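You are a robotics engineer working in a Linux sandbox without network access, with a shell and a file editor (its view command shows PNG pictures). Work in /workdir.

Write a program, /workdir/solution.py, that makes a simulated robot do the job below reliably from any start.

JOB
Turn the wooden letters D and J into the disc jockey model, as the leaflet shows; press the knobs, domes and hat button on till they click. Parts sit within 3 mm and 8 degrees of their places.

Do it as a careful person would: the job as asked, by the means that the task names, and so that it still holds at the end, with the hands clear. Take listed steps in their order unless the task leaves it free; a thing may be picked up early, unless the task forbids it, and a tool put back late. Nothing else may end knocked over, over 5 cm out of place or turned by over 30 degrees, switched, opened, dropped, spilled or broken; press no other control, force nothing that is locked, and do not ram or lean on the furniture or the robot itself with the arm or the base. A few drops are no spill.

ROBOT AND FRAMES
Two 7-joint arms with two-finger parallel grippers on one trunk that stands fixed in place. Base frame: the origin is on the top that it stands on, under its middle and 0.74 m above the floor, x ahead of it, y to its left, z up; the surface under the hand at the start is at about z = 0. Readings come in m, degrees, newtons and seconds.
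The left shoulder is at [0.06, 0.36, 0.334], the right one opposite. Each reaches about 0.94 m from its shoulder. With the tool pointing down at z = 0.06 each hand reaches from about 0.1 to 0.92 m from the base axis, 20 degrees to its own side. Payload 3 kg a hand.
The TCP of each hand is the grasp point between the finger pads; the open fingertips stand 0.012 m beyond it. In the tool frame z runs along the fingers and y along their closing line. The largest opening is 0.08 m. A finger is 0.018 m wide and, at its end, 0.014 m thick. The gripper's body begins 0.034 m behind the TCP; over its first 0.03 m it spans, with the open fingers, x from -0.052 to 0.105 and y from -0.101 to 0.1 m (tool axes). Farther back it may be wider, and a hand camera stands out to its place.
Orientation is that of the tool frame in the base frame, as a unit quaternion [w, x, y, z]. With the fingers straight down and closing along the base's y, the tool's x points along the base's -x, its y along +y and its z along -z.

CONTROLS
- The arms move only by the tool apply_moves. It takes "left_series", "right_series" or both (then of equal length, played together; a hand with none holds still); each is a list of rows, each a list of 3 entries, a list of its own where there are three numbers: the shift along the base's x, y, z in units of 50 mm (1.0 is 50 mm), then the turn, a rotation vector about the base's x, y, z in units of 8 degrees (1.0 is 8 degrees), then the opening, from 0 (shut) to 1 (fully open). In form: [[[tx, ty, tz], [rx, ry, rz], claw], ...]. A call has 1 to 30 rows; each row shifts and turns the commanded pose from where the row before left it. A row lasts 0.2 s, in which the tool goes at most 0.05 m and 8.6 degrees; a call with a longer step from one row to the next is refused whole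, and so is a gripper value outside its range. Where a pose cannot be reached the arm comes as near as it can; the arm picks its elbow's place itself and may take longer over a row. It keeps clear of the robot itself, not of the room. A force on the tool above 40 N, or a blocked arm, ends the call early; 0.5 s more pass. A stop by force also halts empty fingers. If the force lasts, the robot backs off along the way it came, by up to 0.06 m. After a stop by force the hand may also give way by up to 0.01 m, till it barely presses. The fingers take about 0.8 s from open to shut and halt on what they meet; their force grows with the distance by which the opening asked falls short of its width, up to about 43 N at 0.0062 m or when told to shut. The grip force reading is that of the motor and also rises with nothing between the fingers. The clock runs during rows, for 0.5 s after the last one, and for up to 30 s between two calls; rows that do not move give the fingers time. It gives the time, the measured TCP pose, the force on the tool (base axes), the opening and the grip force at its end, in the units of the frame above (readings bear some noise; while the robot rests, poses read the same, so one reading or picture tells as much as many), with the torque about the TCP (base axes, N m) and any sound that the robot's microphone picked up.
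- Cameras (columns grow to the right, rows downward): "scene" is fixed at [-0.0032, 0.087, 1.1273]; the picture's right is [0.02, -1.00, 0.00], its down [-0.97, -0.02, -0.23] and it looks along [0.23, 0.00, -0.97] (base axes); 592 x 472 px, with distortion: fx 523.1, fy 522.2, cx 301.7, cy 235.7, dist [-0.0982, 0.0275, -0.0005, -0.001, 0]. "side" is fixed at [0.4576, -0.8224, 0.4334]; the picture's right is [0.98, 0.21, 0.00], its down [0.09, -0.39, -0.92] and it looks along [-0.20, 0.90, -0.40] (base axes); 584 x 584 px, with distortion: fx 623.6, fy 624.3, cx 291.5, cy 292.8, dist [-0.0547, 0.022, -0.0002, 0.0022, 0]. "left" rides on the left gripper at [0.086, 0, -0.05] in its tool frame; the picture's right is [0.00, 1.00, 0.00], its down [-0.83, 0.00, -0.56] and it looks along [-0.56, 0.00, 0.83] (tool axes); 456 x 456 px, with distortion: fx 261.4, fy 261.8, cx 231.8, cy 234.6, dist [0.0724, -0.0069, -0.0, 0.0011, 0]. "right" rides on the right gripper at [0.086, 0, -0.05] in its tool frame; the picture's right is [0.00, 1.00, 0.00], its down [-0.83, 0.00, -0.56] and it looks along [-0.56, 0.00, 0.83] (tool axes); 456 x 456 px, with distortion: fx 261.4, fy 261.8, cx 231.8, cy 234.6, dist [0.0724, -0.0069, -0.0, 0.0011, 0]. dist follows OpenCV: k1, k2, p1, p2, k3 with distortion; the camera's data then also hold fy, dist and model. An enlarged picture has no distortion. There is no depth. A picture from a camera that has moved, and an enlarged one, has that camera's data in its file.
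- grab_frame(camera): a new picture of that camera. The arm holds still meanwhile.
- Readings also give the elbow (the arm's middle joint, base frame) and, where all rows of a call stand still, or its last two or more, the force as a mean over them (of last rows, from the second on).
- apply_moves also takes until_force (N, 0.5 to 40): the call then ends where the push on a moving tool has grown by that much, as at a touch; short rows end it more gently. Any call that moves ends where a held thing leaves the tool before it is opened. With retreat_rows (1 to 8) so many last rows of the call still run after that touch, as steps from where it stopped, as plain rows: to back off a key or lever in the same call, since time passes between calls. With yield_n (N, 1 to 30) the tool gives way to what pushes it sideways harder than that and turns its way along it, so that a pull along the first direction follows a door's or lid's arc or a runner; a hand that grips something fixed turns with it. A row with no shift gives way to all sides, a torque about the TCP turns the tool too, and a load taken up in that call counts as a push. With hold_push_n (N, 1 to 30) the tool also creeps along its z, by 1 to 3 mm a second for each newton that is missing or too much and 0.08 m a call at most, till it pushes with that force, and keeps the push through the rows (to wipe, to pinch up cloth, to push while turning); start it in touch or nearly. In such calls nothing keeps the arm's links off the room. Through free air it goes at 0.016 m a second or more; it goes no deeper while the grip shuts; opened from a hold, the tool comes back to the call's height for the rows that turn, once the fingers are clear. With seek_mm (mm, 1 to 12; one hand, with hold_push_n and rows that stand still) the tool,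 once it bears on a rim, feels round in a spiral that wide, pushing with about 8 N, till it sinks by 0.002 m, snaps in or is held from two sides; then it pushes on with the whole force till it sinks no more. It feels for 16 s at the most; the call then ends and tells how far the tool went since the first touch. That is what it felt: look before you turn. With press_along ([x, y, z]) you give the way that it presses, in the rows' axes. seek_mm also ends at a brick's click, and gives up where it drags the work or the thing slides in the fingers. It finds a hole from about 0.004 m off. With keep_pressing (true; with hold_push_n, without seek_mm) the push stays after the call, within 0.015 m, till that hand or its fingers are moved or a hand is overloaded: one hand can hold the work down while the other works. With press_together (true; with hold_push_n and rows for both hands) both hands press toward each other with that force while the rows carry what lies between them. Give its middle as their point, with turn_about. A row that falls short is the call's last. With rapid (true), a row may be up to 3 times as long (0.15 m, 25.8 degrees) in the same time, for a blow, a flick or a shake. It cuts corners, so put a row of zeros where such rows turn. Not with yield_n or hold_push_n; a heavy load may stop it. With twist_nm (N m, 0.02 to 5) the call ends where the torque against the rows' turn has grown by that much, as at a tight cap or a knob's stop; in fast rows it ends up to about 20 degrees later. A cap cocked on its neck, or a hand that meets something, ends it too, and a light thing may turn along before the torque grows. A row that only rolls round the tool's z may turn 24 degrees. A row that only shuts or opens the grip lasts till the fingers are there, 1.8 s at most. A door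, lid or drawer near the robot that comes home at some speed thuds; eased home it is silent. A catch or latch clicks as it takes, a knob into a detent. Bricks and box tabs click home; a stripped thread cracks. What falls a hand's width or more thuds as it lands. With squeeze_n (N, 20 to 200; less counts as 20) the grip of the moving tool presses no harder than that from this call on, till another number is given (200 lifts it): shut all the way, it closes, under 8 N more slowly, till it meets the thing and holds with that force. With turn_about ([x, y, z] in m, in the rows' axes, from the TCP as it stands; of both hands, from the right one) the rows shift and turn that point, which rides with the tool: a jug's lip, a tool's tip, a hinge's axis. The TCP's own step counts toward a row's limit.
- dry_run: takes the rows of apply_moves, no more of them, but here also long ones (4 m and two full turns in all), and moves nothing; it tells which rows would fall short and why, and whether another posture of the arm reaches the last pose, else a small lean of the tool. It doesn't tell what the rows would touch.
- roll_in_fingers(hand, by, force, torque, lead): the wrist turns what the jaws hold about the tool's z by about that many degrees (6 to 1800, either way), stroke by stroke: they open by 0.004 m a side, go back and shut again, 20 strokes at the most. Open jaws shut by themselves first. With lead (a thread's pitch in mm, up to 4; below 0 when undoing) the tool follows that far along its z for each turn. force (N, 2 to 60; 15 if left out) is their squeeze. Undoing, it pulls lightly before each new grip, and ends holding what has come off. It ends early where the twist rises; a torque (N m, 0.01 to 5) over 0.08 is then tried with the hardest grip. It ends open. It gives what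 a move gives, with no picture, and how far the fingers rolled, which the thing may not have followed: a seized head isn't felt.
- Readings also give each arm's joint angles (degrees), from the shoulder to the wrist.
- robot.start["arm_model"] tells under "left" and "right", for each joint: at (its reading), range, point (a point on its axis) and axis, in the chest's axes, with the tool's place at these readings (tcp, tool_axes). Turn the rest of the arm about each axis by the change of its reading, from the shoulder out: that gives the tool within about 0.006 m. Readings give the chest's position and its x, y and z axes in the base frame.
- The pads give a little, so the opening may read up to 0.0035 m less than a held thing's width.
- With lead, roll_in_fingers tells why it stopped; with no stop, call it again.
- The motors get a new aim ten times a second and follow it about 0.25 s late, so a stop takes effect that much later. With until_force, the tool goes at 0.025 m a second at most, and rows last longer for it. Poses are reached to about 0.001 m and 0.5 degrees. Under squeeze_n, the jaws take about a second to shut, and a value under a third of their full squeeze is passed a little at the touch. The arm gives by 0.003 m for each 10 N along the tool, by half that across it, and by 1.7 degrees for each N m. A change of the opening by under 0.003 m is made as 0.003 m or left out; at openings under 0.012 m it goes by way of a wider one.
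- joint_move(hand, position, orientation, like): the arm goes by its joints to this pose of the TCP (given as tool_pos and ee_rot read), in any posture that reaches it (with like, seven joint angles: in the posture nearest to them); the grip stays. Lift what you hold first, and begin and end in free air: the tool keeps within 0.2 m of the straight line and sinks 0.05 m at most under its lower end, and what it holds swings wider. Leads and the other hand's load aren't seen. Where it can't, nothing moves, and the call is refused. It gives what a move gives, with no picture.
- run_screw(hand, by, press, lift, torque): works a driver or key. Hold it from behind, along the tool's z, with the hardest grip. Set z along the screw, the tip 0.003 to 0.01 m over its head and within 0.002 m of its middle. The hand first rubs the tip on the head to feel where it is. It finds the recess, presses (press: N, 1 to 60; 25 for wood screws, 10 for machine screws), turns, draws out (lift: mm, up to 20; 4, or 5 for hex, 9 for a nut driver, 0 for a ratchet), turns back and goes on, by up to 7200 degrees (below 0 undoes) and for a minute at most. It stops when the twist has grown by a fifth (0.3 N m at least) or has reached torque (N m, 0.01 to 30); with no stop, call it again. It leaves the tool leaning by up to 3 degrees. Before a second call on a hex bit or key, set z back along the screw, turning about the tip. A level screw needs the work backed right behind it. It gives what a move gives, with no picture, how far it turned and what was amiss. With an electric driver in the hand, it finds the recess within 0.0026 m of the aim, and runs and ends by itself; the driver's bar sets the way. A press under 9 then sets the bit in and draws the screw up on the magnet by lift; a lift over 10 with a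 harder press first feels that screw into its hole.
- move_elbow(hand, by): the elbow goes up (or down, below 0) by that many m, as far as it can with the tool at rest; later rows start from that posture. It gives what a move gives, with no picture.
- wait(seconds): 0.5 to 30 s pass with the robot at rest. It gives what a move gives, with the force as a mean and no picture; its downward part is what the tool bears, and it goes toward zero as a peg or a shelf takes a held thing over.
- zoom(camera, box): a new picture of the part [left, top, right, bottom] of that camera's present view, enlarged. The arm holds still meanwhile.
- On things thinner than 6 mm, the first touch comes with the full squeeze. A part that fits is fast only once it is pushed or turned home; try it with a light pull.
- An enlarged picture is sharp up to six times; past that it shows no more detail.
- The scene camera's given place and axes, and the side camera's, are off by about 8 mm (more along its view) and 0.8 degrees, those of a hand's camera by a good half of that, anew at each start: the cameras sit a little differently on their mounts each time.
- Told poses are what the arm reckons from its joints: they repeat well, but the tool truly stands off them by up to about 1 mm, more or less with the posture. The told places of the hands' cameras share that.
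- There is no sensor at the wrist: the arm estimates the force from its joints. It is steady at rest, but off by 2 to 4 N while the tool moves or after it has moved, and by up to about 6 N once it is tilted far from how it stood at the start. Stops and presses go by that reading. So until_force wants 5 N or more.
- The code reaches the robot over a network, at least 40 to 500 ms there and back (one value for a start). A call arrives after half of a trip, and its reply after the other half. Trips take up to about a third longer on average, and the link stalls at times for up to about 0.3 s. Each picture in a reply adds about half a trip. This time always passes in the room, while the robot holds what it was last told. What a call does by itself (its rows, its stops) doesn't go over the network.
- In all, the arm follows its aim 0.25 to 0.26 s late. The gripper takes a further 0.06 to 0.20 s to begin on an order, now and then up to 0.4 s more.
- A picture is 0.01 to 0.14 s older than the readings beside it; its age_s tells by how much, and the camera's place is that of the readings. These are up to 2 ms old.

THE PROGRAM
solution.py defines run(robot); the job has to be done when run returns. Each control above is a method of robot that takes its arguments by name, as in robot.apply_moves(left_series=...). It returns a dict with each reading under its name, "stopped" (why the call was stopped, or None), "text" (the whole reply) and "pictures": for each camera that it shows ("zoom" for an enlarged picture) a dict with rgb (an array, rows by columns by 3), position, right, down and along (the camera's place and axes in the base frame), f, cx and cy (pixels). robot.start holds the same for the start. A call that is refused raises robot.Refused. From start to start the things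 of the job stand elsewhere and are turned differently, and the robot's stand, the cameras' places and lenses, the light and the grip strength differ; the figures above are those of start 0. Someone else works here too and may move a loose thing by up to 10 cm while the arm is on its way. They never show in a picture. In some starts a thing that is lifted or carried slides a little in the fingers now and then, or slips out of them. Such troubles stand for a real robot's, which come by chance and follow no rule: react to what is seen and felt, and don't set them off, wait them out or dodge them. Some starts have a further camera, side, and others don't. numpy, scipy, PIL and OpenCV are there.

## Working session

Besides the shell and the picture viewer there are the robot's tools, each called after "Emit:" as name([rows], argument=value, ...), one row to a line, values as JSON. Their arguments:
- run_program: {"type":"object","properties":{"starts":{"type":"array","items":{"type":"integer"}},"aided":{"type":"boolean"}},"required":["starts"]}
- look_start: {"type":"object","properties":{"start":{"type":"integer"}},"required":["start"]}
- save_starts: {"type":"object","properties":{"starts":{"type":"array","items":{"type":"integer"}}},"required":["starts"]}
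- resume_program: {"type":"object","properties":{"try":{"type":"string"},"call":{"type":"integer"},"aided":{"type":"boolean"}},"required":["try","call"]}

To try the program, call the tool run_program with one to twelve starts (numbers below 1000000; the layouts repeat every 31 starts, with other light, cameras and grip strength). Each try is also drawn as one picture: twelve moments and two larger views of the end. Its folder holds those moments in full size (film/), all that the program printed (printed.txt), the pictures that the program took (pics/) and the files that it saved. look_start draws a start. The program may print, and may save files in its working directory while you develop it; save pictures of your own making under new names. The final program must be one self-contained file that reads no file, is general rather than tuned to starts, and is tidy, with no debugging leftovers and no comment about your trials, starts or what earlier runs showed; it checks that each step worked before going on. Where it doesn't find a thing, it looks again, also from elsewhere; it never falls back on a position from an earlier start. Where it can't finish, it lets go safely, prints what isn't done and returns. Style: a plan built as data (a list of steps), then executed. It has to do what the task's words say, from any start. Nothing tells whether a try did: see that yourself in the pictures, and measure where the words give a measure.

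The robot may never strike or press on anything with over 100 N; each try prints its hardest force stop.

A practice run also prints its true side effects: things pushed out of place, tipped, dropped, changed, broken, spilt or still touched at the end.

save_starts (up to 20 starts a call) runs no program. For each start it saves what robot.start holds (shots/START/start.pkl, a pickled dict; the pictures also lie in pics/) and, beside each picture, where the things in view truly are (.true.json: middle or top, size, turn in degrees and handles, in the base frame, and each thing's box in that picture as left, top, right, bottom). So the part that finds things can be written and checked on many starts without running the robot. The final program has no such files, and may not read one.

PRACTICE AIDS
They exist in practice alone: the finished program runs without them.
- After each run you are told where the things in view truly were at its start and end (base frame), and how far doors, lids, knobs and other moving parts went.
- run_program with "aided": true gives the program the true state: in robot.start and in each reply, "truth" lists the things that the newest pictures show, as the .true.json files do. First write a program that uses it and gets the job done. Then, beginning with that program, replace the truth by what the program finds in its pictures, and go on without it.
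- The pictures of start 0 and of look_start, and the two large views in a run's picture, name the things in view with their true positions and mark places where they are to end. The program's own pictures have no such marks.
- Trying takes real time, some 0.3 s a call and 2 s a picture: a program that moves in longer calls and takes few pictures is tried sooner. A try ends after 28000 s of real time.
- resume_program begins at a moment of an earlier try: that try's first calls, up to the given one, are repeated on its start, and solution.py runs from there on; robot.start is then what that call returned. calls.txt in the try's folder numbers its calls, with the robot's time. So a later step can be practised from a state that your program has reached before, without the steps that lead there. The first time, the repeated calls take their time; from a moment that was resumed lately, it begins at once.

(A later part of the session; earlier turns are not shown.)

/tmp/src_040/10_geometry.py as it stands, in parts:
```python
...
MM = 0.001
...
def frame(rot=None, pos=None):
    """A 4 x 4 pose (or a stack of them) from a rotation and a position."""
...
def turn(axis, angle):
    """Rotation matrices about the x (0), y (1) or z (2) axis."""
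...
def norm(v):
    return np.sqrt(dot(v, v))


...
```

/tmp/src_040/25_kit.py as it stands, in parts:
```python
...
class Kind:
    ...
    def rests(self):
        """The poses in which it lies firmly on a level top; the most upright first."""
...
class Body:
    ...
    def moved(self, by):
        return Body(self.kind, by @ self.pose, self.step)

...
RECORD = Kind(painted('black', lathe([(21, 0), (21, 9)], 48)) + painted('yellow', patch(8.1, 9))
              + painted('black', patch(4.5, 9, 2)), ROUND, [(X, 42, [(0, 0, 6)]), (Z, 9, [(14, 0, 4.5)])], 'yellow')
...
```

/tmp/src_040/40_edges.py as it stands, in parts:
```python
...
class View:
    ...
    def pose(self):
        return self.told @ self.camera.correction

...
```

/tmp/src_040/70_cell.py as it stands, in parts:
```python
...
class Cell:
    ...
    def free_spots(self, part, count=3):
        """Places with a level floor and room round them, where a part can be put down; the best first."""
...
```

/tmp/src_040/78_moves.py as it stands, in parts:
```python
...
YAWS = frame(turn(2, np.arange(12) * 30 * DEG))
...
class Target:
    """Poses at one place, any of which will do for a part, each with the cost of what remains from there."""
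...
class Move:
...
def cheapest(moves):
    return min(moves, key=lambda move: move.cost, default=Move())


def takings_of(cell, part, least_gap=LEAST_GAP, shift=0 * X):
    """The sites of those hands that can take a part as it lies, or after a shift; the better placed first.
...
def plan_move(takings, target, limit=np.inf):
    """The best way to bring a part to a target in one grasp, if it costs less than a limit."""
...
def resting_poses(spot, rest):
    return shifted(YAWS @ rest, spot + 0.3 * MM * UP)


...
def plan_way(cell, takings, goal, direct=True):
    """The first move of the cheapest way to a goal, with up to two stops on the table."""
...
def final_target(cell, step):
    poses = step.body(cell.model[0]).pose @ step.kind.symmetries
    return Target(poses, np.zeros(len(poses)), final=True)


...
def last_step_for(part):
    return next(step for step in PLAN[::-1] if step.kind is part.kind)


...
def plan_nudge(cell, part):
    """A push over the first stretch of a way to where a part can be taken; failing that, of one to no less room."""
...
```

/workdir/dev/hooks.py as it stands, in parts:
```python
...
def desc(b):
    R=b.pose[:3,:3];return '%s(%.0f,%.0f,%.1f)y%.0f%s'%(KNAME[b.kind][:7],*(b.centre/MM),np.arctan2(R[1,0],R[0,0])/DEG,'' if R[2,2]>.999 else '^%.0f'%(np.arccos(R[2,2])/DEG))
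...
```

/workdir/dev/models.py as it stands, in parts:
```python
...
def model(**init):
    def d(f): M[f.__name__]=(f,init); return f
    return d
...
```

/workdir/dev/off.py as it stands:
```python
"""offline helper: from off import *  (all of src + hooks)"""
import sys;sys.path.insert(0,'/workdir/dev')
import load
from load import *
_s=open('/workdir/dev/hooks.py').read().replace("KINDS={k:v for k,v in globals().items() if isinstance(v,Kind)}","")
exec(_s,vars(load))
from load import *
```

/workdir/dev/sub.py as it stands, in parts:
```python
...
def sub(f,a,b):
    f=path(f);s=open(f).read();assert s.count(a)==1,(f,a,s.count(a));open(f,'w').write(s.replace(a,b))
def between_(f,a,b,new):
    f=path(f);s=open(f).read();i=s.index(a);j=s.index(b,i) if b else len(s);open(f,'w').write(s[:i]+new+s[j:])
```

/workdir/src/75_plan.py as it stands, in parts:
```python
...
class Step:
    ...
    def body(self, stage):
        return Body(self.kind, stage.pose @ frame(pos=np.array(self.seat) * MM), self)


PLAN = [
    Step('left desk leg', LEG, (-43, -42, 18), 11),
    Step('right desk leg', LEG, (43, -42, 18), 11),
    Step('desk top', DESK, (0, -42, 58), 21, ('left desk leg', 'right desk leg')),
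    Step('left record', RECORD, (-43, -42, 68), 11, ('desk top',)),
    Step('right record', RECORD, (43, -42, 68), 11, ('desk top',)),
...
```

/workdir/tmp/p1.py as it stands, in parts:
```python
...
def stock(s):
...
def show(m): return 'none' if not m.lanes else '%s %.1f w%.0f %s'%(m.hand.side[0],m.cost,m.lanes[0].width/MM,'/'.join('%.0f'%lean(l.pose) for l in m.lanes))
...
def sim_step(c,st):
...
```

```bash
cd /workdir; cat src/78_moves.py
```

```text
# ----------------------------------------------------------------------------
# Planning the moves of a part
# ----------------------------------------------------------------------------

EASY = 1.3        # a move that costs less is taken without looking for a better one
STOP_COST = 2.0   # of putting a part down and taking it again
HASTY = 0.6       # a search with so much haste takes about the first way that it finds
TIP_COST = 0.7    # of letting it drop the last bit into its rest
YAWS = frame(turn(2, np.arange(12) * 30 * DEG))
HOVER = 0.007
SHORT_PUSH = 0.02
LONGEST_PUSH = 0.038  # a part that is pushed further without a new look slips off the fingertip


@dataclass
class Target:
    """Poses at one place, any of which will do for a part, each with the cost of what remains from there."""
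    poses: np.ndarray
    costs: np.ndarray
    final: bool = False


@dataclass
class Move:
    cost: float = np.inf
    hand: Hand = None
    part: Body = None
    lanes: list = None  # where it is taken and where it is left
    target: Target = None


def cheapest(moves):
    return min(moves, key=lambda move: move.cost, default=Move())


def takings_of(cell, part, least_gap=LEAST_GAP, shift=0 * X):
    """The sites of those hands that can take a part as it lies, or after a shift; the better placed first.

    A part on a holder is taken over its socket, since it binds on the peg if it is lifted by one end.
    """
    poses = shifted(cell.settled(part), shift) @ part.kind.symmetries
    grasps = grasps_of(part.kind, 6 * MM) if cell.on_holder(part) and least_gap > 0 else grasps_of(part.kind)
    sites = (Site(hand, part, poses, grasps, False, least_gap) for hand in cell.hands_for(part.centre))
    return [site for site in sites if best_lanes([site], haste=HASTY)[1]]


def leaving(taking, target):
    """The site at which a part, taken at another, is left at a target."""
    return Site(taking.hand, taking.part, target.poses, taking.grasps, True, LEAST_GAP, taking.barred + target.costs)


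def plan_move(takings, target, limit=np.inf):
    """The best way to bring a part to a target in one grasp, if it costs less than a limit."""
    best = Move()
    for taking in takings:
        if best.cost > target.costs.min() + EASY:
            cost, lanes = best_lanes([taking, leaving(taking, target)], min(best.cost, limit))
            best = cheapest([best, Move(cost, taking.hand, taking.part, lanes, target)])
    return best


def resting_poses(spot, rest):
    return shifted(YAWS @ rest, spot + 0.3 * MM * UP)


def stopover(cell, part, spot, rest, target):
    """A rest on a spot as a target, in those turns from which one more grasp leads to the next target; or None."""
    costs = np.full(len(YAWS), np.inf)
    for hand in cell.hands_for(spot):
        taking = Site(hand, part, resting_poses(spot, rest), grasps_of(part.kind), False)
        sites = [taking, leaving(taking, target)]
        while (found := best_lanes(sites, costs.min() + 1.5, 300, HASTY))[1]:
            index = taking.parts.index(found[1][0].part)
            costs[index], taking.costs[:, index] = min(costs[index], found[0]), np.inf
    usable, releases = np.isfinite(costs), [rest, *part.kind.tipped(rest)]
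    if usable.any():
        return Target(np.concatenate([resting_poses(spot, release)[usable] for release in releases]),
                      np.concatenate([costs[usable] + STOP_COST + TIP_COST * (release is not rest) for release in releases]))


def plan_way(cell, takings, goal, direct=True):
    """The first move of the cheapest way to a goal, with up to two stops on the table."""
    part, best, targets = takings[0].part, plan_move(takings, goal) if direct else Move(), [goal]
    rests = [rest for rest in part.kind.rests if rest[2, 2] > -0.5]
    for count in (1, 2):
        stops = []
        for target, spot, rest in itertools.product(targets, cell.free_spots(part), rests):
            if best.cost > count * (STOP_COST + 2 * EASY):
                if stop := stopover(cell, part, spot, rest, target):
                    stops.append(stop)
                    best = cheapest([best, plan_move(takings, stop, best.cost)])
        targets = sorted(stops, key=lambda stop: stop.costs.min())[:1]
    return best


def final_target(cell, step):
    poses = step.body(cell.model[0]).pose @ step.kind.symmetries
    return Target(poses, np.zeros(len(poses)), final=True)


def choose_move(cell, step, parts, least_gap):
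    """The move that brings a step on, with any of some parts."""
    goal, options = final_target(cell, step), [takings for part in parts if (takings := takings_of(cell, part, least_gap))]
    move = cheapest(plan_move(takings, goal, EASY + STOP_COST * (1 + cell.stops[step])) for takings in options)
    return move if move.lanes else cheapest(plan_way(cell, takings, goal) for takings in options)


def last_step_for(part):
    return next(step for step in PLAN[::-1] if step.kind is part.kind)


def plan_aside(cell, part):
    """A move that puts a part on a free spot until its turn comes."""
    takings = takings_of(cell, part)
    return plan_way(cell, takings, final_target(cell, last_step_for(part)), direct=False) if takings else Move()


def gets_hemmed_in(cell, part):
    """Whether a part would be out of reach behind the model by the time that it is needed."""
    earlier = PLAN[:PLAN.index(last_step_for(part))]
    if norm(part.centre - cell.model[0].centre) > 0.25 or len(earlier) < 2:
        return False
    with cell.supposing(cell.model[:1] + [step.body(cell.model[0]) for step in earlier],
                        [other for other in cell.loose if last_step_for(other) not in earlier]):
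        return not takings_of(cell, part)


def blockers(cell, step, parts):
    """The other loose parts that bar the best move for a step."""
    with cell.supposing(cell.model, parts):
        lanes = choose_move(cell, step, parts, LEAST_GAP).lanes or []
    places = [(place, lane.width + SLACK) for lane in lanes for way in lane.ways
              for start, end in zip([lane.pose, *way], way) for place in (start, *stations(start, end, 0.018))]
    return [other for other in cell.loose if other not in parts
            and any(np.isinf(tightness(hand_distances(other.cloud, *place), LEAST_GAP)) for place in places)]


def lane_to(hand, target):
    """The lane along which a hand can leave its load at a target, or None."""
    grasp = Grasps.single(inverse(hand.load.pose), hand.load_width)
    for least_gap in (LEAST_GAP, -1 * MM):
        lanes = best_lanes([Site(hand, hand.load, target.poses, grasp, True, least_gap, target.costs)])[1]
        if lanes:
            return lanes[0]


def lane_aside(hand):
    """A lane that leaves the load on a free spot: on a face if that can be, else as it hangs from the fingers."""
    hanging = hand.load.moved(frame(TOOL_DOWN))
    lowest = min(hanging.cloud[:, 2].min(), -FINGER_BOXES[0, 1, 2] - 2 * MM)
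    rests = [] if hand.load_in_doubt else [rest for rest in hand.load.kind.rests if rest[2, 2] > -0.5]
    for rest in rests + [shifted(hanging.pose, -lowest * UP)]:
        for spot in hand.cell.free_spots(hand.load, 4):
            if lane := lane_to(hand, Target(resting_poses(spot, rest), np.zeros(len(YAWS)))):
                return lane
    raise NoWay('there is no room to put the part down')


def touches(part, point, others):
    """Ways to hold the shut fingertips just over a point on a part, to come down clear of other bodies; as grasps."""
    tips, found = FINGER_BOXES[0, 1] * np.array([(1, 1, 1), (1, -1, 1), (-1, 1, 1), (-1, -1, 1)]), []
    around = np.vstack([body.cloud for body in others])
    for group, angles in enumerate(itertools.product(range(0, 360, 15), range(-45, 46, 15), (-12, 0, 12))):
        yaw, lean, roll = np.array(angles) * DEG
        rot = part.pose[:3, :3] @ turn(2, yaw) @ TOOL_DOWN @ turn(1, lean) @ turn(0, roll)
        pose = frame(rot, point - rot @ tips[tips @ rot[2] < (tips @ rot[2]).min() + 0.1 * MM].mean(0))
        cost = 1.5 * abs(lean) + 5 * abs(roll) + tightness(hand_distances(around, shifted(pose, -MM * UP), 0), LEAST_GAP)
        if np.isfinite(cost) and min(hand_distances(part.cloud, pose, 0)) > -3 * MM:
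            found.append((inverse(part.pose) @ shifted(pose, HOVER * UP), 0.0, cost, group))
    return found and Grasps(*map(np.array, zip(*found)))


def plan_press(cell, part):
    """A way to press on the top of a part, over its socket. The toy's arms are pressed off the side of the neck."""
    axis = np.outer(np.arange(0, 0.07, 0.1 * MM), Z)
    top = carry(part.pose, axis[part.shape.depth(axis) < 0][-1])
    if part.step.binds:
        top += 2 * MM * np.sign(part.step.seat[0]) * part.pose[:3, 0]
    grasps, best = touches(part, top, cell.near(top, without=[part])), Move()
    for hand in cell.hands_for(part.centre) if grasps else ():
        cost, lanes = best_lanes([Site(hand, part, part.pose[None], grasps, False)], best.cost - 0.3)
        best = cheapest([best, Move(cost, hand, part, lanes)])
    return best


def room_round(cell, part, shifts):
    """How far, as far as it matters, a part lies from the robot's feet and from all that is tall, after some shifts."""
    places = (part.centre + shifts)[:, :2]
    points = np.vstack([cell.cloth] + [body.cloud for body in cell.near(part.centre, without=[part])])
    tall = cKDTree(np.vstack([points[points[:, 2] > 0.03, :2], -TABLE]))
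    off_walls = (cell.corner[:2] - places).min(1)
    return np.minimum.reduce([tall.query(places)[0], off_walls, off_feet(cell, places)]).clip(max=0.12)


def off_feet(cell, places):
    return np.min([norm(places[:, :2] - hand.chain.shoulder[:2]) for hand in cell.hands], 0) - 0.15


def free_slides(cell, part):
    """Distinct shifts by which a part can slide without running into anything; to the roomiest new place first."""
    points, slides = part.cloud[spread_out(part.cloud, 80)], []
    others = cell.near(part.centre, without=[part])
    cloth = cKDTree(np.vstack([cell.cloth, UP]))
    for direction in turn(2, np.arange(24) * 15 * DEG) @ X:
        shifts = np.outer(np.arange(0, 0.121, 0.005), direction)
        swept, berths = points + shifts[:, None], off_feet(cell, part.centre + shifts)
        gaps = np.array([cloth.query(swept)[0].min(1)]
                        + [body.shape.depth(carry(inverse(body.pose), swept)).min(1) for body in others])
        free = np.all(gaps > np.minimum(gaps[:, :1], 2 * MM) - 1 * MM, 0) & cell.on_table(part.centre + shifts, 0.03)
        free &= berths > min(berths[0], 0.06) - 2 * MM
        slides += list(shifts[np.logical_and.accumulate(free)][4::3])
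    slides = np.reshape(slides, (-1, 3))
    merits = room_round(cell, part, slides) - 0.3 * norm(slides) + cell.rng.normal(0, 0.05 * cell.whim, len(slides))
    for place in cell.dead_ends:
        merits -= 0.02 * (norm(part.centre + 0.02 * slides / norm(slides)[:, None] - place) < norm(part.centre - place))
    while np.isfinite(merits).any():
        best = slides[merits.argmax()]
        merits[norm(slides - best) < 0.35 * norm(best)] = -np.inf
        yield best


def last_passage(points, boxes, way):
    """How far points have to go along a way until the last has left some boxes, and which point that is."""
    times = (boxes[:, :, None] - points) / np.where(np.abs(way) < 1e-6, 1e-6, way)
    entries, exits = times.min(1).max(-1), times.max(1).min(-1)
    exits = np.where(entries < exits, exits, -np.inf).max(0)
    return exits.max(), exits.argmax()


def pushes(part, slide):
    """Ways to hold a fingertip low behind a part, the hand shut or wide open, as grasps. Square on and central is cheap."""
    way, points, found = unit(slide), part.cloud[spread_out(part.cloud, 200)], []
    middle = np.r_[carry(part.pose, part.kind.middle)[:2], points[:, 2].min()]
    pair, finger = FINGER_BOXES.copy(), FINGER_BOXES + MAX_OPENING / 2 * Y
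    pair[:, 0, 1] = -pair[:, 1, 1]
    pushers = [(0, pair, 0)] + [(MAX_OPENING, np.sort(finger * [1, side, 1], 1), side * roll * DEG)
                                for side in (1, -1) for roll in (0, 15)]
    ways = itertools.product(np.arange(24) * 15 * DEG, np.arange(-45, 46, 15) * DEG, pushers)
    for group, (yaw, lean, (opening, boxes, roll)) in enumerate(ways):
        rot = turn(2, np.arctan2(way[1], way[0]) + yaw) @ TOOL_DOWN @ turn(1, lean) @ turn(0, roll)
        tip = box_corners(boxes[:1]) @ rot.T
        tip = tip[tip[:, 2] < tip[:, 2].min() + 0.1 * MM].mean(0)
        for aside, height in itertools.product((0, 0.01, -0.01), (2.5 * MM, 8.5 * MM)):
            place = middle + aside * np.cross(UP, way) + height * UP - tip
            (clear, _), (firm, contact) = (last_passage((points - place) @ rot, boxes + [[-margin], [margin]], way @ rot)
                                           for margin in (3 * MM, -2 * MM))
            if firm > max(clear - 0.4 * norm(slide), -1):
                cost = (abs(np.sin(2 * yaw)) + 60 * abs(aside) + 50 * height + 0.5 * bool(opening) + 20 * (clear - firm)
                        + 2 * abs(roll) + 60 * max(0, points[contact, 2] - middle[2] - 0.02))
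                found.append((inverse(part.pose) @ frame(rot, place - clear * way), opening - SLACK, cost, group))
    return Grasps(*map(np.array, zip(*found)))


def plan_slide(cell, part, slide):
    """The best way to push a part by a given shift."""
    lying = Body(part.kind, cell.settled(part))
    grasps, best = pushes(lying, slide), Move()
    for hand in cell.hands_for(part.centre):
        cost, lanes = best_lanes([Site(hand, part, lying.pose[None], grasps, False, slide=slide)], best.cost - 0.5, 800, 0.2)
        best = cheapest([best, Move(cost, hand, part, lanes)])
    return best


def plan_nudge(cell, part):
    """A push over the first stretch of a way to where a part can be taken; failing that, of one to no less room."""
    def stretches():
        useful, others = [], []
        for slide in itertools.islice(free_slides(cell, part), 24):
            if takings_of(cell, part, shift=slide):
                useful.append(slide)
                yield slide, LONGEST_PUSH
            elif np.diff(room_round(cell, part, np.outer([0, 1], slide)))[0] > -3 * MM - 0.05 * cell.whim:
                others.append(slide)
        yield from itertools.product(useful, [SHORT_PUSH])
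        yield from itertools.product(others, [LONGEST_PUSH, SHORT_PUSH])

    tried = []
    for slide, longest in () if cell.on_holder(part) else stretches():
        stretch = unit(slide) * min(norm(slide) + 3 * MM, longest)
        if all(norm(stretch - other) > 3.5 * MM for other in tried):
            tried.append(stretch)
            if (move := plan_slide(cell, part, stretch)).lanes:
                return move
    return Move()


def plan_rescue(cell, step):
    """A move that brings out a part of a later step which the growing model would hem in, if there is one."""
    for part in cell.loose:
        if part.kind is not step.kind and part not in cell.vetted and cell.rescues < 6:
            cell.vetted.append(part)
            if gets_hemmed_in(cell, part):
                cell.rescues += 1
                move = plan_aside(cell, part)
                move = move if move.lanes else plan_nudge(cell, part)
                if move.lanes:
                    return move


def plan_fetch(cell, step, parts):
    """The move for one of some parts; failing that, one that makes room for it, or one that passes by a hair."""
    move = choose_move(cell, step, parts, LEAST_GAP)
    if not move.lanes and cell.attempts[step] % 4 < 3:
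        move = cheapest(plan_aside(cell, other) for other in blockers(cell, step, parts))
        move = move if move.lanes else cheapest(plan_nudge(cell, part) for part in parts)
    move = move if move.lanes else choose_move(cell, step, parts, -1.5 * MM)
    if not move.lanes:
        cell.attempts[step] += 2
        raise Setback('there is no way to take the part')
    return move
```

```bash
cd /workdir; cat src/65_reach.py; grep -n -B2 -A14 "^RECORD" src/25_kit.py; ls runs/047_start339 runs/047_start339/ov | head -20
```

```text
# ----------------------------------------------------------------------------
# Choosing grasps, and the lanes along which a hand comes and goes
# ----------------------------------------------------------------------------

SLACK = 0.008     # the fingers open so much wider than the part
STANDOFF = 0.04   # the empty hand comes and goes so far along its fingers
LEAST_GAP = 0.0008
HAND_UNDERSIDE = np.array([[(x, y, z) for x, y, z in (
    (0.108, 0.01 * s, -0.047), (0.016, 0.1 * s, -0.0335), (-0.016, 0.1 * s, -0.0335), (0.029, 0.1 * s, -0.055),
    (-0.029, 0.1 * s, -0.055), (-0.05, 0.015 * s, -0.044))] for s in np.linspace(-1, 1, 21)])
WRIST_RING = turn(2, np.arange(8) * 45 * DEG) @ [0.05, 0, -0.2]
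PAD_OFFSETS = np.array([*itertools.product((0, -4, 4), [0], (2, 5, 7, 8.7)), *itertools.product((-6, 6), [0], (7.5, 9))])


@dataclass(eq=False)
class Grasps:
    """Tool poses in a part's frame, with the width that each holds, its cost, and which of them are turned alike."""
    poses: np.ndarray
    widths: np.ndarray
    costs: np.ndarray
    groups: np.ndarray

    @staticmethod
    def single(pose, width):
        return Grasps(pose[None], np.array([width]), np.zeros(1), np.zeros(1, int))


@lru_cache
def grasps_of(kind, lever=np.inf):
    """Grasps all round each pinch of a kind, up to a lever from its socket's axis, in which the pads meet nothing else.

    Deep, central and near the socket is cheap.
    """
    found, cloud = [], kind.shape.cloud.astype(np.float32)
    ways = itertools.product(enumerate(kind.pinches), np.arange(24) * 15 * DEG, (0, np.pi))
    for group, ((rank, (axis, width, places, *extra)), angle, flip) in enumerate(ways):
        across = unit(np.cross(axis, Z if abs(axis[2]) < 0.99 else X))
        rot = np.c_[across, axis, np.cross(across, axis)] @ turn(1, angle) @ turn(2, flip)
        for place, offset in itertools.product([p for p in np.array(places) if norm(p[:2]) * MM < lever], PAD_OFFSETS):
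            pose = frame(rot, (place - rot @ offset) * MM)
            fingers, hand = hand_distances(cloud, pose, width * MM + SLACK)
            if fingers > 1.5 * MM and hand > 2 * MM and hand_distances(cloud, pose, width * MM)[0] > -0.9 * MM:
                cost = 0.04 * rank + 0.012 * offset[0] ** 2 + 0.004 * offset[2] ** 2 + 0.012 * norm(place[:2])
                found.append((pose, width * MM, cost + sum(extra), group))
    return Grasps(*map(np.array, zip(*found)))


def backed(pose, distance=STANDOFF):
    return pose @ frame(pos=-distance * Z)


def stations(start, end, step):
    """Poses along a straight way, at most a step apart, without its start."""
    count = int(gap(start, end)[0] / step) + 1
    return frame(start[:3, :3], np.linspace(start[:3, 3], end[:3, 3], count + 1)[1:])


def tightness(gaps, least):
    """The cost of gaps at the fingers and at the hand's body; infinite if they are too narrow."""
    if gaps[0] < least or gaps[1] < least + 2 * MM:
        return np.inf
    return 150 * max(0, 3 * MM - gaps[0]) + 80 * max(0, 9 * MM - gaps[1])


def follow_ways(chain, space, q, ways, least=0.01):
    """Where postures end up along each of several ways from one pose, and the cost of close calls and wild swings."""
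    ends, room, berth, swing = [], np.full(len(q), np.inf), np.full(len(q), np.inf), np.zeros(len(q))
    for way in ways:
        here = q
        for pose in way:
            before, distance = here, gap(chain.tool(here), pose)[0]
            here, fine = chain.follow(here, pose)
            outer, own = space.arm_gaps(chain, here)
            room = np.minimum.reduce([room, outer, own - 0.008, np.where(fine, 0.25 * chain.margin(here), 0)])
            berth = np.minimum(berth, own)
            swing = np.maximum(swing, travel_of(before, here) / np.maximum(distance, 0.02))
        ends.append(here)
    costs = 30 * np.maximum(0.025 - room, 0) + 20 * np.maximum(0.055 - berth, 0) + 0.2 * np.maximum(swing - 5, 0)
    return ends, np.where(room > least, costs, np.inf)


def lane_postures(chain, space, pose, ways):
    """The postures at the far end of the first way from which the arm gets along all, with their costs, the best first."""
    q, valid = chain.solve(pose[None], 24)
    q = q[valid]
    q = q[np.minimum(*space.arm_gaps(chain, q)) > 0.006] if len(q) else q
    if not len(q):
        return q, np.zeros(0)
    ends, costs = follow_ways(chain, space, q, [[pose, *way] for way in ways])
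    costs += chain.awkwardness(q)
    order = np.argsort(costs)[:np.isfinite(costs).sum()]
    return ends[0][order], costs[order]


def least_awkwardness(chain, poses):
    solutions = (chain.solve(chunk, 12) for chunk in np.array_split(poses, len(poses) // 400 + 1))
    return np.concatenate([np.where(valid, chain.awkwardness(q), np.inf).min(1) for q, valid in solutions])


@dataclass
class Lane:
    """How a hand gets to a part and away."""
    part: Body
    grasp: np.ndarray      # the tool's pose in the part's frame
    width: float
    ways: list             # tool poses from the part out to the entry, and out to the exit
    space: Space           # what stands close by
    slide: np.ndarray      # by which the part is pushed over the table, if at all
    postures: np.ndarray = None  # in which the arm may enter, the best first

    @property
    def pose(self):
        return self.part.pose @ self.grasp

    def allows(self, pose):
        """Whether the lane still serves for a pose a little off the one that it was made for."""
        distance, angle = gap(pose, self.pose)
        planned, actual = (self.space.hand_gaps(p, self.width + SLACK) for p in (self.pose, pose))
        return distance < 8 * MM and angle < 8 * DEG and np.all(actual > np.minimum(planned - 2 * MM, 0))


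class Site:
    """The ways in which one hand can get at a part in any of several poses at one place, to take it or to leave it.

    A table holds the costs by grasp and pose; its entries rise as they are checked, first for the hand, then for the arm.
    With a slide, the hand pushes the part so far over the table before it lifts.
    """

    def __init__(self, hand, part, part_poses, grasps, placing, least_gap=LEAST_GAP, given_costs=0, slide=0 * X):
        cell = hand.cell
        self.hand, self.part, self.grasps, self.placing, self.least_gap = hand, part, grasps, placing, least_gap
        self.slide = slide
        self.parts = [Body(part.kind, pose) for pose in part_poses]
        self.space = cell.space(hand, hand.other.rest_posture(self.parts[0].centre), more=self.parts[:1], without=[part])
        self.around = cell.near(self.parts[0].centre, 0.19 + norm(slide), without=[part])
        cloth = cell.cloth[cKDTree(self.parts[0].cloud).query(cell.cloth, distance_upper_bound=0.04)[0] > 0.03]
        self.close = Space(self.around, cloth, self.space.corner, None)
        leans = np.arccos(np.clip(-grasps.poses[:, :3, 2] @ part_poses[:, 2, :3].T, -1, 1))
        costs = given_costs + 0.4 * (leans / (45 * DEG)) ** 2
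        rows, columns = np.nonzero(np.isfinite(costs) & (leans < 100 * DEG))
        poses = part_poses[columns] @ grasps.poses[rows]
        hopeful = self.in_the_open(poses, grasps.widths[rows] + SLACK)
        if slide.any():
            hopeful = hopeful[self.in_the_open(shifted(poses[hopeful], slide), grasps.widths[rows[hopeful]] + SLACK)]
        entries, poses = (rows[hopeful], columns[hopeful]), poses[hopeful]
        _, first, family = np.unique(grasps.groups[entries[0]] * len(part_poses) + entries[1],
                                     return_index=True, return_inverse=True)
        self.awkwardness = np.full(costs.shape, np.inf)
        self.awkwardness[entries] = least_awkwardness(hand.chain, poses[first])[family]
        self.costs = costs + self.awkwardness
        self.costs[entries] += cell.rng.normal(0, cell.whim, len(first))[family]
        for pose in hand.shunned:
            distance, angle = gap(poses, pose)
            self.costs[entries] += 2 * np.exp(-(distance / 0.03) ** 2 - (angle / (20 * DEG)) ** 2)
        self.checks_left, self.misgivings, self.lanes = np.full(costs.shape, 2), np.zeros(costs.shape), {}

    @property
    def barred(self):
        """A column that is infinite for the grasps that are of no use here, and zero for the others."""
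        return np.where(np.isfinite(self.costs).any(1, keepdims=True), 0, np.inf)

    def in_the_open(self, poses, openings):
        """A quick sieve: the indices of the poses with the fingers above their floor and the hand above all else."""
        origin, tops, kept = self.parts[0].centre - 0.3, np.zeros((150, 150)), np.arange(len(poses))

        def cells(points):
            return tuple(np.moveaxis(np.clip((points - origin)[..., :2] / 0.004, 0, 149).astype(int), -1, 0))

        np.maximum.at(tops, cells(self.close.points), self.close.points[:, 2])
        for corner, side in itertools.product(box_corners(FINGER_BOXES[:1])[1::2], (1, -1)):
            tips = carry(poses[kept], corner * [1, side, 1]) + poses[kept, :3, 1] * side * openings[kept, None] / 2
            kept = kept[tips[:, 2] - self.hand.cell.floor_under(tips) > self.least_gap]
        for corners in HAND_UNDERSIDE:
            points = carry(poses[kept], corners)
            kept = kept[np.all(points[..., 2] > tops[cells(points)] + self.least_gap + 2 * MM, -1)]
        for corners in np.split(np.vstack([box_corners(HAND_BOXES), WRIST_RING]), len(HAND_BOXES) + 1):
            kept = kept[self.close.bounds_gap(carry(poses[kept], corners)).min(-1) > self.least_gap + 2 * MM]
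        return kept

    def refine(self, entry):
        rise = self.check_arm(entry) if entry in self.lanes else self.check_hand(entry)
        self.costs[entry] += rise
        self.checks_left[entry] -= 1

    def check_hand(self, entry):
        part, grasp, width = self.parts[entry[1]], self.grasps.poses[entry[0]], self.grasps.widths[entry[0]]
        pose, load = part.pose @ grasp, Body(part.kind, inverse(grasp))
        end, opening = shifted(pose, self.slide), width + SLACK
        loaded = opening if self.slide.any() else width

        def passage(start, end, opening, step=0.018, by_part=True):
            for station in stations(start, end, step):
                gaps = self.close.hand_gaps(station, opening)
                if by_part:
                    gaps = np.minimum(gaps, np.add(hand_distances(part.cloud, station, opening), 0.5 * MM))
                yield tightness(gaps, self.least_gap)

        def costs():
            yield from passage(pose, pose, opening)
            yield from passage(pose, end, loaded, 0.01, by_part=False)
            yield from passage(pose, standoff, opening)
            riders = np.vstack([finger_balls(loaded), load_balls(load)])
            tops.append(self.close.clear_above(shifted(end, STANDOFF * UP), riders))
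            yield from passage(end, tops[0], loaded, by_part=False)
            tops.append(self.space.clear_above(standoff, finger_balls(opening)))
            yield from passage(standoff, tops[1], opening)

        standoff, tops, worst = backed(pose), [], 0
        for cost in costs():
            worst = max(worst, cost)
            if np.isinf(worst):
                return worst
        sweep = stations(pose, end, 0.06) if self.slide.any() else []
        ways = [[*sweep, *stations(end, tops[0], 0.06)], [standoff, *stations(standoff, tops[1], 0.06)]]
        self.lanes[entry] = Lane(part, grasp, width, ways if self.placing else ways[::-1], self.close, self.slide)
        return worst + self.blindness(part, pose, width)

    def blindness(self, part, pose, width):
        """A cost for what the camera would miss, from just above: of the part, or of what lies round its seat."""
        hover = shifted(pose, 0.02 * UP)
        eye, screens = carry(hover, CAMERA_MOUNT[:3, 3]), finger_bodies(hover, width)
        points = part.cloud[::len(part.shape.cloud) // 12]
        if self.placing:
            seat = part.pose[:3, 3]
            points = np.vstack([seat + 0.005 * UP + turn(2, np.arange(6) * 60 * DEG) @ (r * X) for r in (0.007, 0.018)])
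            screens.append(part.moved(frame(pos=0.02 * UP)))
        return (0.8 if self.placing else 2.5) * np.mean(nearest_depth(self.around + screens, eye, points - eye) < 0.93)

    def check_arm(self, entry):
        lane = self.lanes[entry]
        lane.postures, costs = lane_postures(self.hand.chain, self.space, lane.pose, lane.ways)
        if not len(costs):
            self.misgivings[self.grasps.groups == self.grasps.groups[entry[0]], entry[1]] += 0.7
        return costs[0] - self.awkwardness[entry] if len(costs) else np.inf


def best_lanes(sites, limit=np.inf, effort=3000, haste=0.1):
    """The cheapest grasp that passes all checks at all sites: its cost and its lane at each.

    Each check that an entry has yet to pass counts against it by a growing haste, so that not all near equals are tried.
    """
    grasp_costs = sites[0].grasps.costs
    rows = np.arange(len(grasp_costs))
    for _ in range(effort):
        rows = rows[grasp_costs[rows] + sum(site.costs[rows].min(1) for site in sites) < limit]
        if not len(rows):
            break
        ranks = [site.costs[rows] + (haste + site.misgivings[rows] / 2) * site.checks_left[rows] for site in sites]
        best = np.argmin(grasp_costs[rows] + sum(rank.min(1) for rank in ranks))
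        entries = {site: (rows[best], rank[best].argmin()) for site, rank in zip(sites, ranks)}
        site = max(sites, key=lambda site: site.checks_left[entries[site]])
        if not site.checks_left[entries[site]]:
            return (grasp_costs[rows[best]] + sum(site.costs[entries[site]] for site in sites),
                    [site.lanes[entries[site]] for site in sites])
        site.refine(entries[site])
        haste += 0.002 * np.isfinite(site.costs[entries[site]])
    return np.inf, None
156-            2, [(Y, 54, [(x, 0, 6) for x in (0, 20, 45)]), (Z, 10, [(58, 0, 5), (20, 18, 5), (20, -18, 5)]),
157-                (X, 8, [(0, 0, 14.9)], 1.5), (Y, 18, [(0, 0, 14.9)], 2)])
158:RECORD = Kind(painted('black', lathe([(21, 0), (21, 9)], 48)) + painted('yellow', patch(8.1, 9))
159-              + painted('black', patch(4.5, 9, 2)), ROUND, [(X, 42, [(0, 0, 6)]), (Z, 9, [(14, 0, 4.5)])], 'yellow')
160-MIXER = Kind(painted('purple', slab(28, 48, (0, 14)))
161-             + painted('wood', *(peg(2.5, 14, 7, 1) + y * Y for y in (-13, 13))) + slot(8, 18),
162-             2, [(Y, 48, [(0, 0, 7)]), (X, 28, [(0, 0, 7), (0, 14, 7)])])
163-KNOB = Kind(painted('orange', lathe([(7, 0), (7, 13.5), (5.5, 15)])) + round_socket(2.5),
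164-            ROUND, [(X, 14, [(0, 0, 9), (0, 0, 5)])])
165-TROUSERS = Kind(painted('blue', slab(38, 24, (0, 46))) + painted('wood', tenon(18, 8, 46, 10, 1.2)) + slot(18, 8)
166-                + painted('white', *(shoe for y in (-12, 12) for shoe in both_sides(upright(np.vstack(
167-                    [patch(3, 0) + (x, 4, 0) for x in (4.5, 15)]), y)))),
168-                2, [(X, 38, [(0, 0, z) for z in (36, 23, 10)]),
169-                    (Y, 24, [(x, 0, z) for x in (0, 10) for z in (36, 23, 10)]), (Z, 56, [(0, 0, 28)])])
170-SHIRT = Kind(painted('green', prism([(19, 0), (36, 17), (36, 24), (-36, 24), (-36, 17), (-19, 0)], 24),
171-                     slab(35, 24, (24, 39)))
172-             + painted('wood', tenon(14, 8, 39, 9, 1.1), *both_sides(tenon(7, 7, 24, 10, 1.1), 27 * X)) + slot(18, 8),
runs/047_start339:
calls.txt
film
film.png
log.txt
moves.pkl
ov
pics
printed.txt
solution.py

runs/047_start339/ov:
0111_1.jpg
0111_1.pkl
0113_2.jpg
0113_2.pkl
0115_3.jpg
0115_3.pkl
0119_4.jpg
0119_4.pkl
```

```bash
cd /workdir; grep -n -A32 "^class Kind" src/25_kit.py | head -5; grep -n -A14 "def rests\|def standing\|def tipped" src/25_kit.py; cat tmp/p16.py; cat > /tmp/ed.py <<'E'
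from sub import *
between_('78_moves','def plan_aside(cell, part):','def gets_hemmed_in','''def plan_clearing(cell, part):
    """A move that brings a part out to a free spot the same way up as it lies, to be turned over where there is room."""
    takings, rest = takings_of(cell, part), max(part.kind.rests, key=lambda rest: rest[2, :3] @ part.pose[2, :3])
    return cheapest(plan_move(takings, Target(resting_poses(spot, rest), np.zeros(len(YAWS))))
                    for spot in cell.free_spots(part, 2) if norm(spot - part.centre) > 0.05)


def plan_aside(cell, part):
    """A move that puts a part on a free spot until its turn comes."""
    takings = takings_of(cell, part)
    move = plan_way(cell, takings, final_target(cell, last_step_for(part)), direct=False) if takings else Move()
    return move if move.lanes else plan_clearing(cell, part)


''')
sub('78_moves',"""        move = move if move.lanes else cheapest(plan_nudge(cell, part) for part in parts)
""","""        move = move if move.lanes else cheapest(plan_clearing(cell, part) for part in parts)
        move = move if move.lanes else cheapest(plan_nudge(cell, part) for part in parts)
""")
E
PYTHONPATH=dev python /tmp/ed.py
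cat > tmp/p19.py <<'E'
"""a face-down record at given places, model standing up to a step"""
from p1 import *
L,last=int(sys.argv[1]),sys.argv[2]
for xy in sys.argv[3:]:
    c=stock(L);st=PLAN[3]
    for s in PLAN:
        if s.name==last: break
        P=[b for b in c.loose if b.kind is s.kind]
        if P: c.loose.remove(P[0])
        if s is not st: c.model.append(s.body(c.model[0]))
    x,y=eval(xy);c.loose.append(Body(RECORD,frame(turn(0,np.pi),[x*MM,y*MM,9*MM])));c.vetted=list(c.loose)
    print(xy,sim_step(c,st)[0],flush=True)
E
cd tmp; (timeout 560 python p19.py 29 trousers 481,172 444,144 > a1.txt 2>&1 &) ; timeout 560 python p19.py 29 none 481,172 437,196; cat a1.txt
```

```text
12:class Kind:
13-    """A sort of thing: its look, how many turns about z leave it the same, and where fingers can pinch it."""
14-    pieces: list
15-    turns: int = 1
16-    pinches: list = ()  # (closing axis, width, places), in millimetres; a makeshift one ends with its extra cost
41:    def standing(self, rot):
42-        """The pose in which it touches a level top when turned so, with its weight over the origin."""
43-        corners = (self.shape.corners - self.middle) @ rot.T
44-        return frame(rot, -corners[:, 2].min() * UP - rot @ self.middle)
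45-
46-    @cached_property
47:    def rests(self):
48-        """The poses in which it lies firmly on a level top; the most upright first."""
49-        found = []
50-        for x, y, z, _ in sorted(ConvexHull(self.shape.corners - self.middle).equations, key=lambda face: -face[3]):
51-            rot = rot_onto((0, np.hypot(x, y), z) if self.turns == ROUND else (x, y, z), -UP)
52-            if all(rot[2] @ other[2, :3] < np.cos(8 * DEG) for other in found):
53-                pose = self.standing(rot)
54-                corners, height = carry(pose, self.shape.corners), carry(pose, self.middle)[2]
55-                foot = corners[corners[:, 2] < 0.35 * MM, :2]
56-                if len(foot) > 2 and ConvexHull(foot, qhull_options='QJ').equations[:, 2].max() < -0.12 * height:
57-                    found.append(pose)
58-        return np.array(sorted(found, key=lambda pose: -pose[2, 2]))
59-
60:    def tipped(self, rest):
61-        """Poses tipped a little out of a rest, from which it drops back into it."""
62-        for axis in (X, -X, Y, -Y):
63-            poses = [self.standing(rot_of(axis * angle * DEG) @ rest[:3, :3]) for angle in (15, 22, 25)]
64-            if np.all(np.diff(carry(np.array(poses), self.middle)[:, 2]) > 0):
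65-                yield poses[0]
66-
67-
68-@dataclass(eq=False)
69-class Body:
70-    kind: Kind
71-    pose: np.ndarray
72-    step: object = None  # the step of the plan that has put it in its place
73-
74-    @property
import sys;sys.path.insert(0,'/workdir/tmp')
from p1 import *
import pickle
c=restore(None,'runs/039_start276/cp_s1.pkl');c.rescues=9
st=PLAN[2]
print(sim_step(c,st)[0])
c=restore(None,'runs/039_start276/cp_s1.pkl');c.rescues=9
d=pickle.load(open('runs/039_start276/ov/0221_35.pkl','rb'));b=unbody(d['bodies'])[0]
c.loose=[x for x in c.loose if x.kind is not DESK]+[b]
print(sim_step(c,st)[0])
g=grasps_of(DESK);print([(w,(g.widths==w).sum()) for w in np.unique(g.widths)])
481,172  | NUDGE (481,172,4.5)y0^180 l 5.2 w72 33 [-22.  -6.   0.] | NUDGE (462,167,4.5)y0^180 l 1.0 w-8 15 [ -0. -23.   0.] | NUDGE (462,147,4.5)y0^180 l 1.4 w-8 30 [ -0. -23.   0.] NONE (462,127,4.5)y0^180 52s
437,196  | NUDGE (437,196,4.5)y0^180 l 2.8 w72 21 [22.  6.  0.] | NUDGE (456,201,4.5)y0^180 l 1.9 w72 30 [  6. -22.   0.] | NUDGE (461,182,4.5)y0^180 l 0.8 w-8 15 [ -0. -23.   0.] NONE (461,162,4.5)y0^180 48s
481,172  | NUDGE (481,172,4.5)y0^180 l 2.9 w72 30 [-33.  19.   0.] | NUDGE (451,190,4.5)y0^180 l 1.0 w-8 0 [-20.  11.   0.] NONE (433,200,4.5)y0^180 50s
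```

```bash
cd /workdir/tmp; cat a1.txt; cat > p20.py <<'E'
from p1 import *
c=stock(29);st=PLAN[3]
for s in PLAN:
    if s.name=='trousers': break
    P=[b for b in c.loose if b.kind is s.kind]
    if P: c.loose.remove(P[0])
    if s is not st: c.model.append(s.body(c.model[0]))
print([desc(b) for b in c.furniture+c.model[:1]+c.loose]);print(RECORD.rests[:,2,:].round(3))
for x,y in ((481,172),(457,195),(437,196),(444,144),(444,124)):
    b=Body(RECORD,frame(turn(0,np.pi),[x*MM,y*MM,9*MM]));c.loose.append(b)
    T=takings_of(c,b);print(x,y,len(T),[desc(b.moved(frame(pos=s-b.centre))) for s in c.free_spots(b,3)],show(plan_clearing(c,b)),flush=True)
    c.loose.remove(b)
E
time python p20.py
```

```text
481,172  | NUDGE (481,172,4.5)y0^180 l 2.9 w72 30 [-33.  19.   0.] | NUDGE (451,190,4.5)y0^180 l 1.0 w-8 0 [-20.  11.   0.] NONE (433,200,4.5)y0^180 50s
444,144  | NUDGE (444,144,4.5)y0^180 l 0.4 w-8 15 [ -6. -22.   0.] | NUDGE (439,125,4.5)y0^180 l 0.7 w-8 30 [ -0. -23.   0.] | NUDGE (439,105,4.5)y0^180 l 0.7 w-8 30 [ -0. -23.   0.] NONE (439,85,4.5)y0^180 51s
['LEAFLET(615,81,131.1)y-0', 'BOARD(341,363,3.0)y-0', 'PEG_BOA(349,-205,40.0)y1', 'STAGE(336,62,14.2)y-91', 'HAT(339,-233,30.1)y-10', 'HEAD(608,-181,30.1)y-137', 'SHIRT(248,-214,29.8)y-89', 'RAISED_(284,-112,25.0)y24^20', 'REACHIN(265,-294,12.5)y-90', 'HEADPHO(467,-176,17.0)y150^95', 'TROUSER(471,-38,27.9)y147', 'DOME(526,365,13.3)y-177', 'DOME(394,290,19.0)y87', 'BUTTON(484,-309,13.0)y29', 'SPEAKER(591,343,36.2)y24', 'SPEAKER(423,561,35.8)y69']
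[[ 0.     0.     1.     0.   ]
 [-0.    -1.     0.     0.021]
 [-0.    -0.    -1.     0.009]]
481 172 0 ['RECORD(380,420,6.0)y0^180', 'RECORD(280,360,6.0)y0^180', 'RECORD(380,-120,6.0)y0^180'] none
457 195 0 ['RECORD(380,420,6.0)y0^180', 'RECORD(280,360,6.0)y0^180', 'RECORD(380,-120,6.0)y0^180'] none
437 196 0 ['RECORD(380,420,6.0)y0^180', 'RECORD(280,360,6.0)y0^180', 'RECORD(380,-120,6.0)y0^180'] none
444 144 0 ['RECORD(380,420,6.0)y0^180', 'RECORD(280,360,6.0)y0^180', 'RECORD(380,-120,6.0)y0^180'] none
444 124 0 ['RECORD(380,420,6.0)y0^180', 'RECORD(280,360,6.0)y0^180', 'RECORD(380,-120,6.0)y0^180'] none
real	0m2.345s
user	0m3.022s
sys	0m0.108s
```

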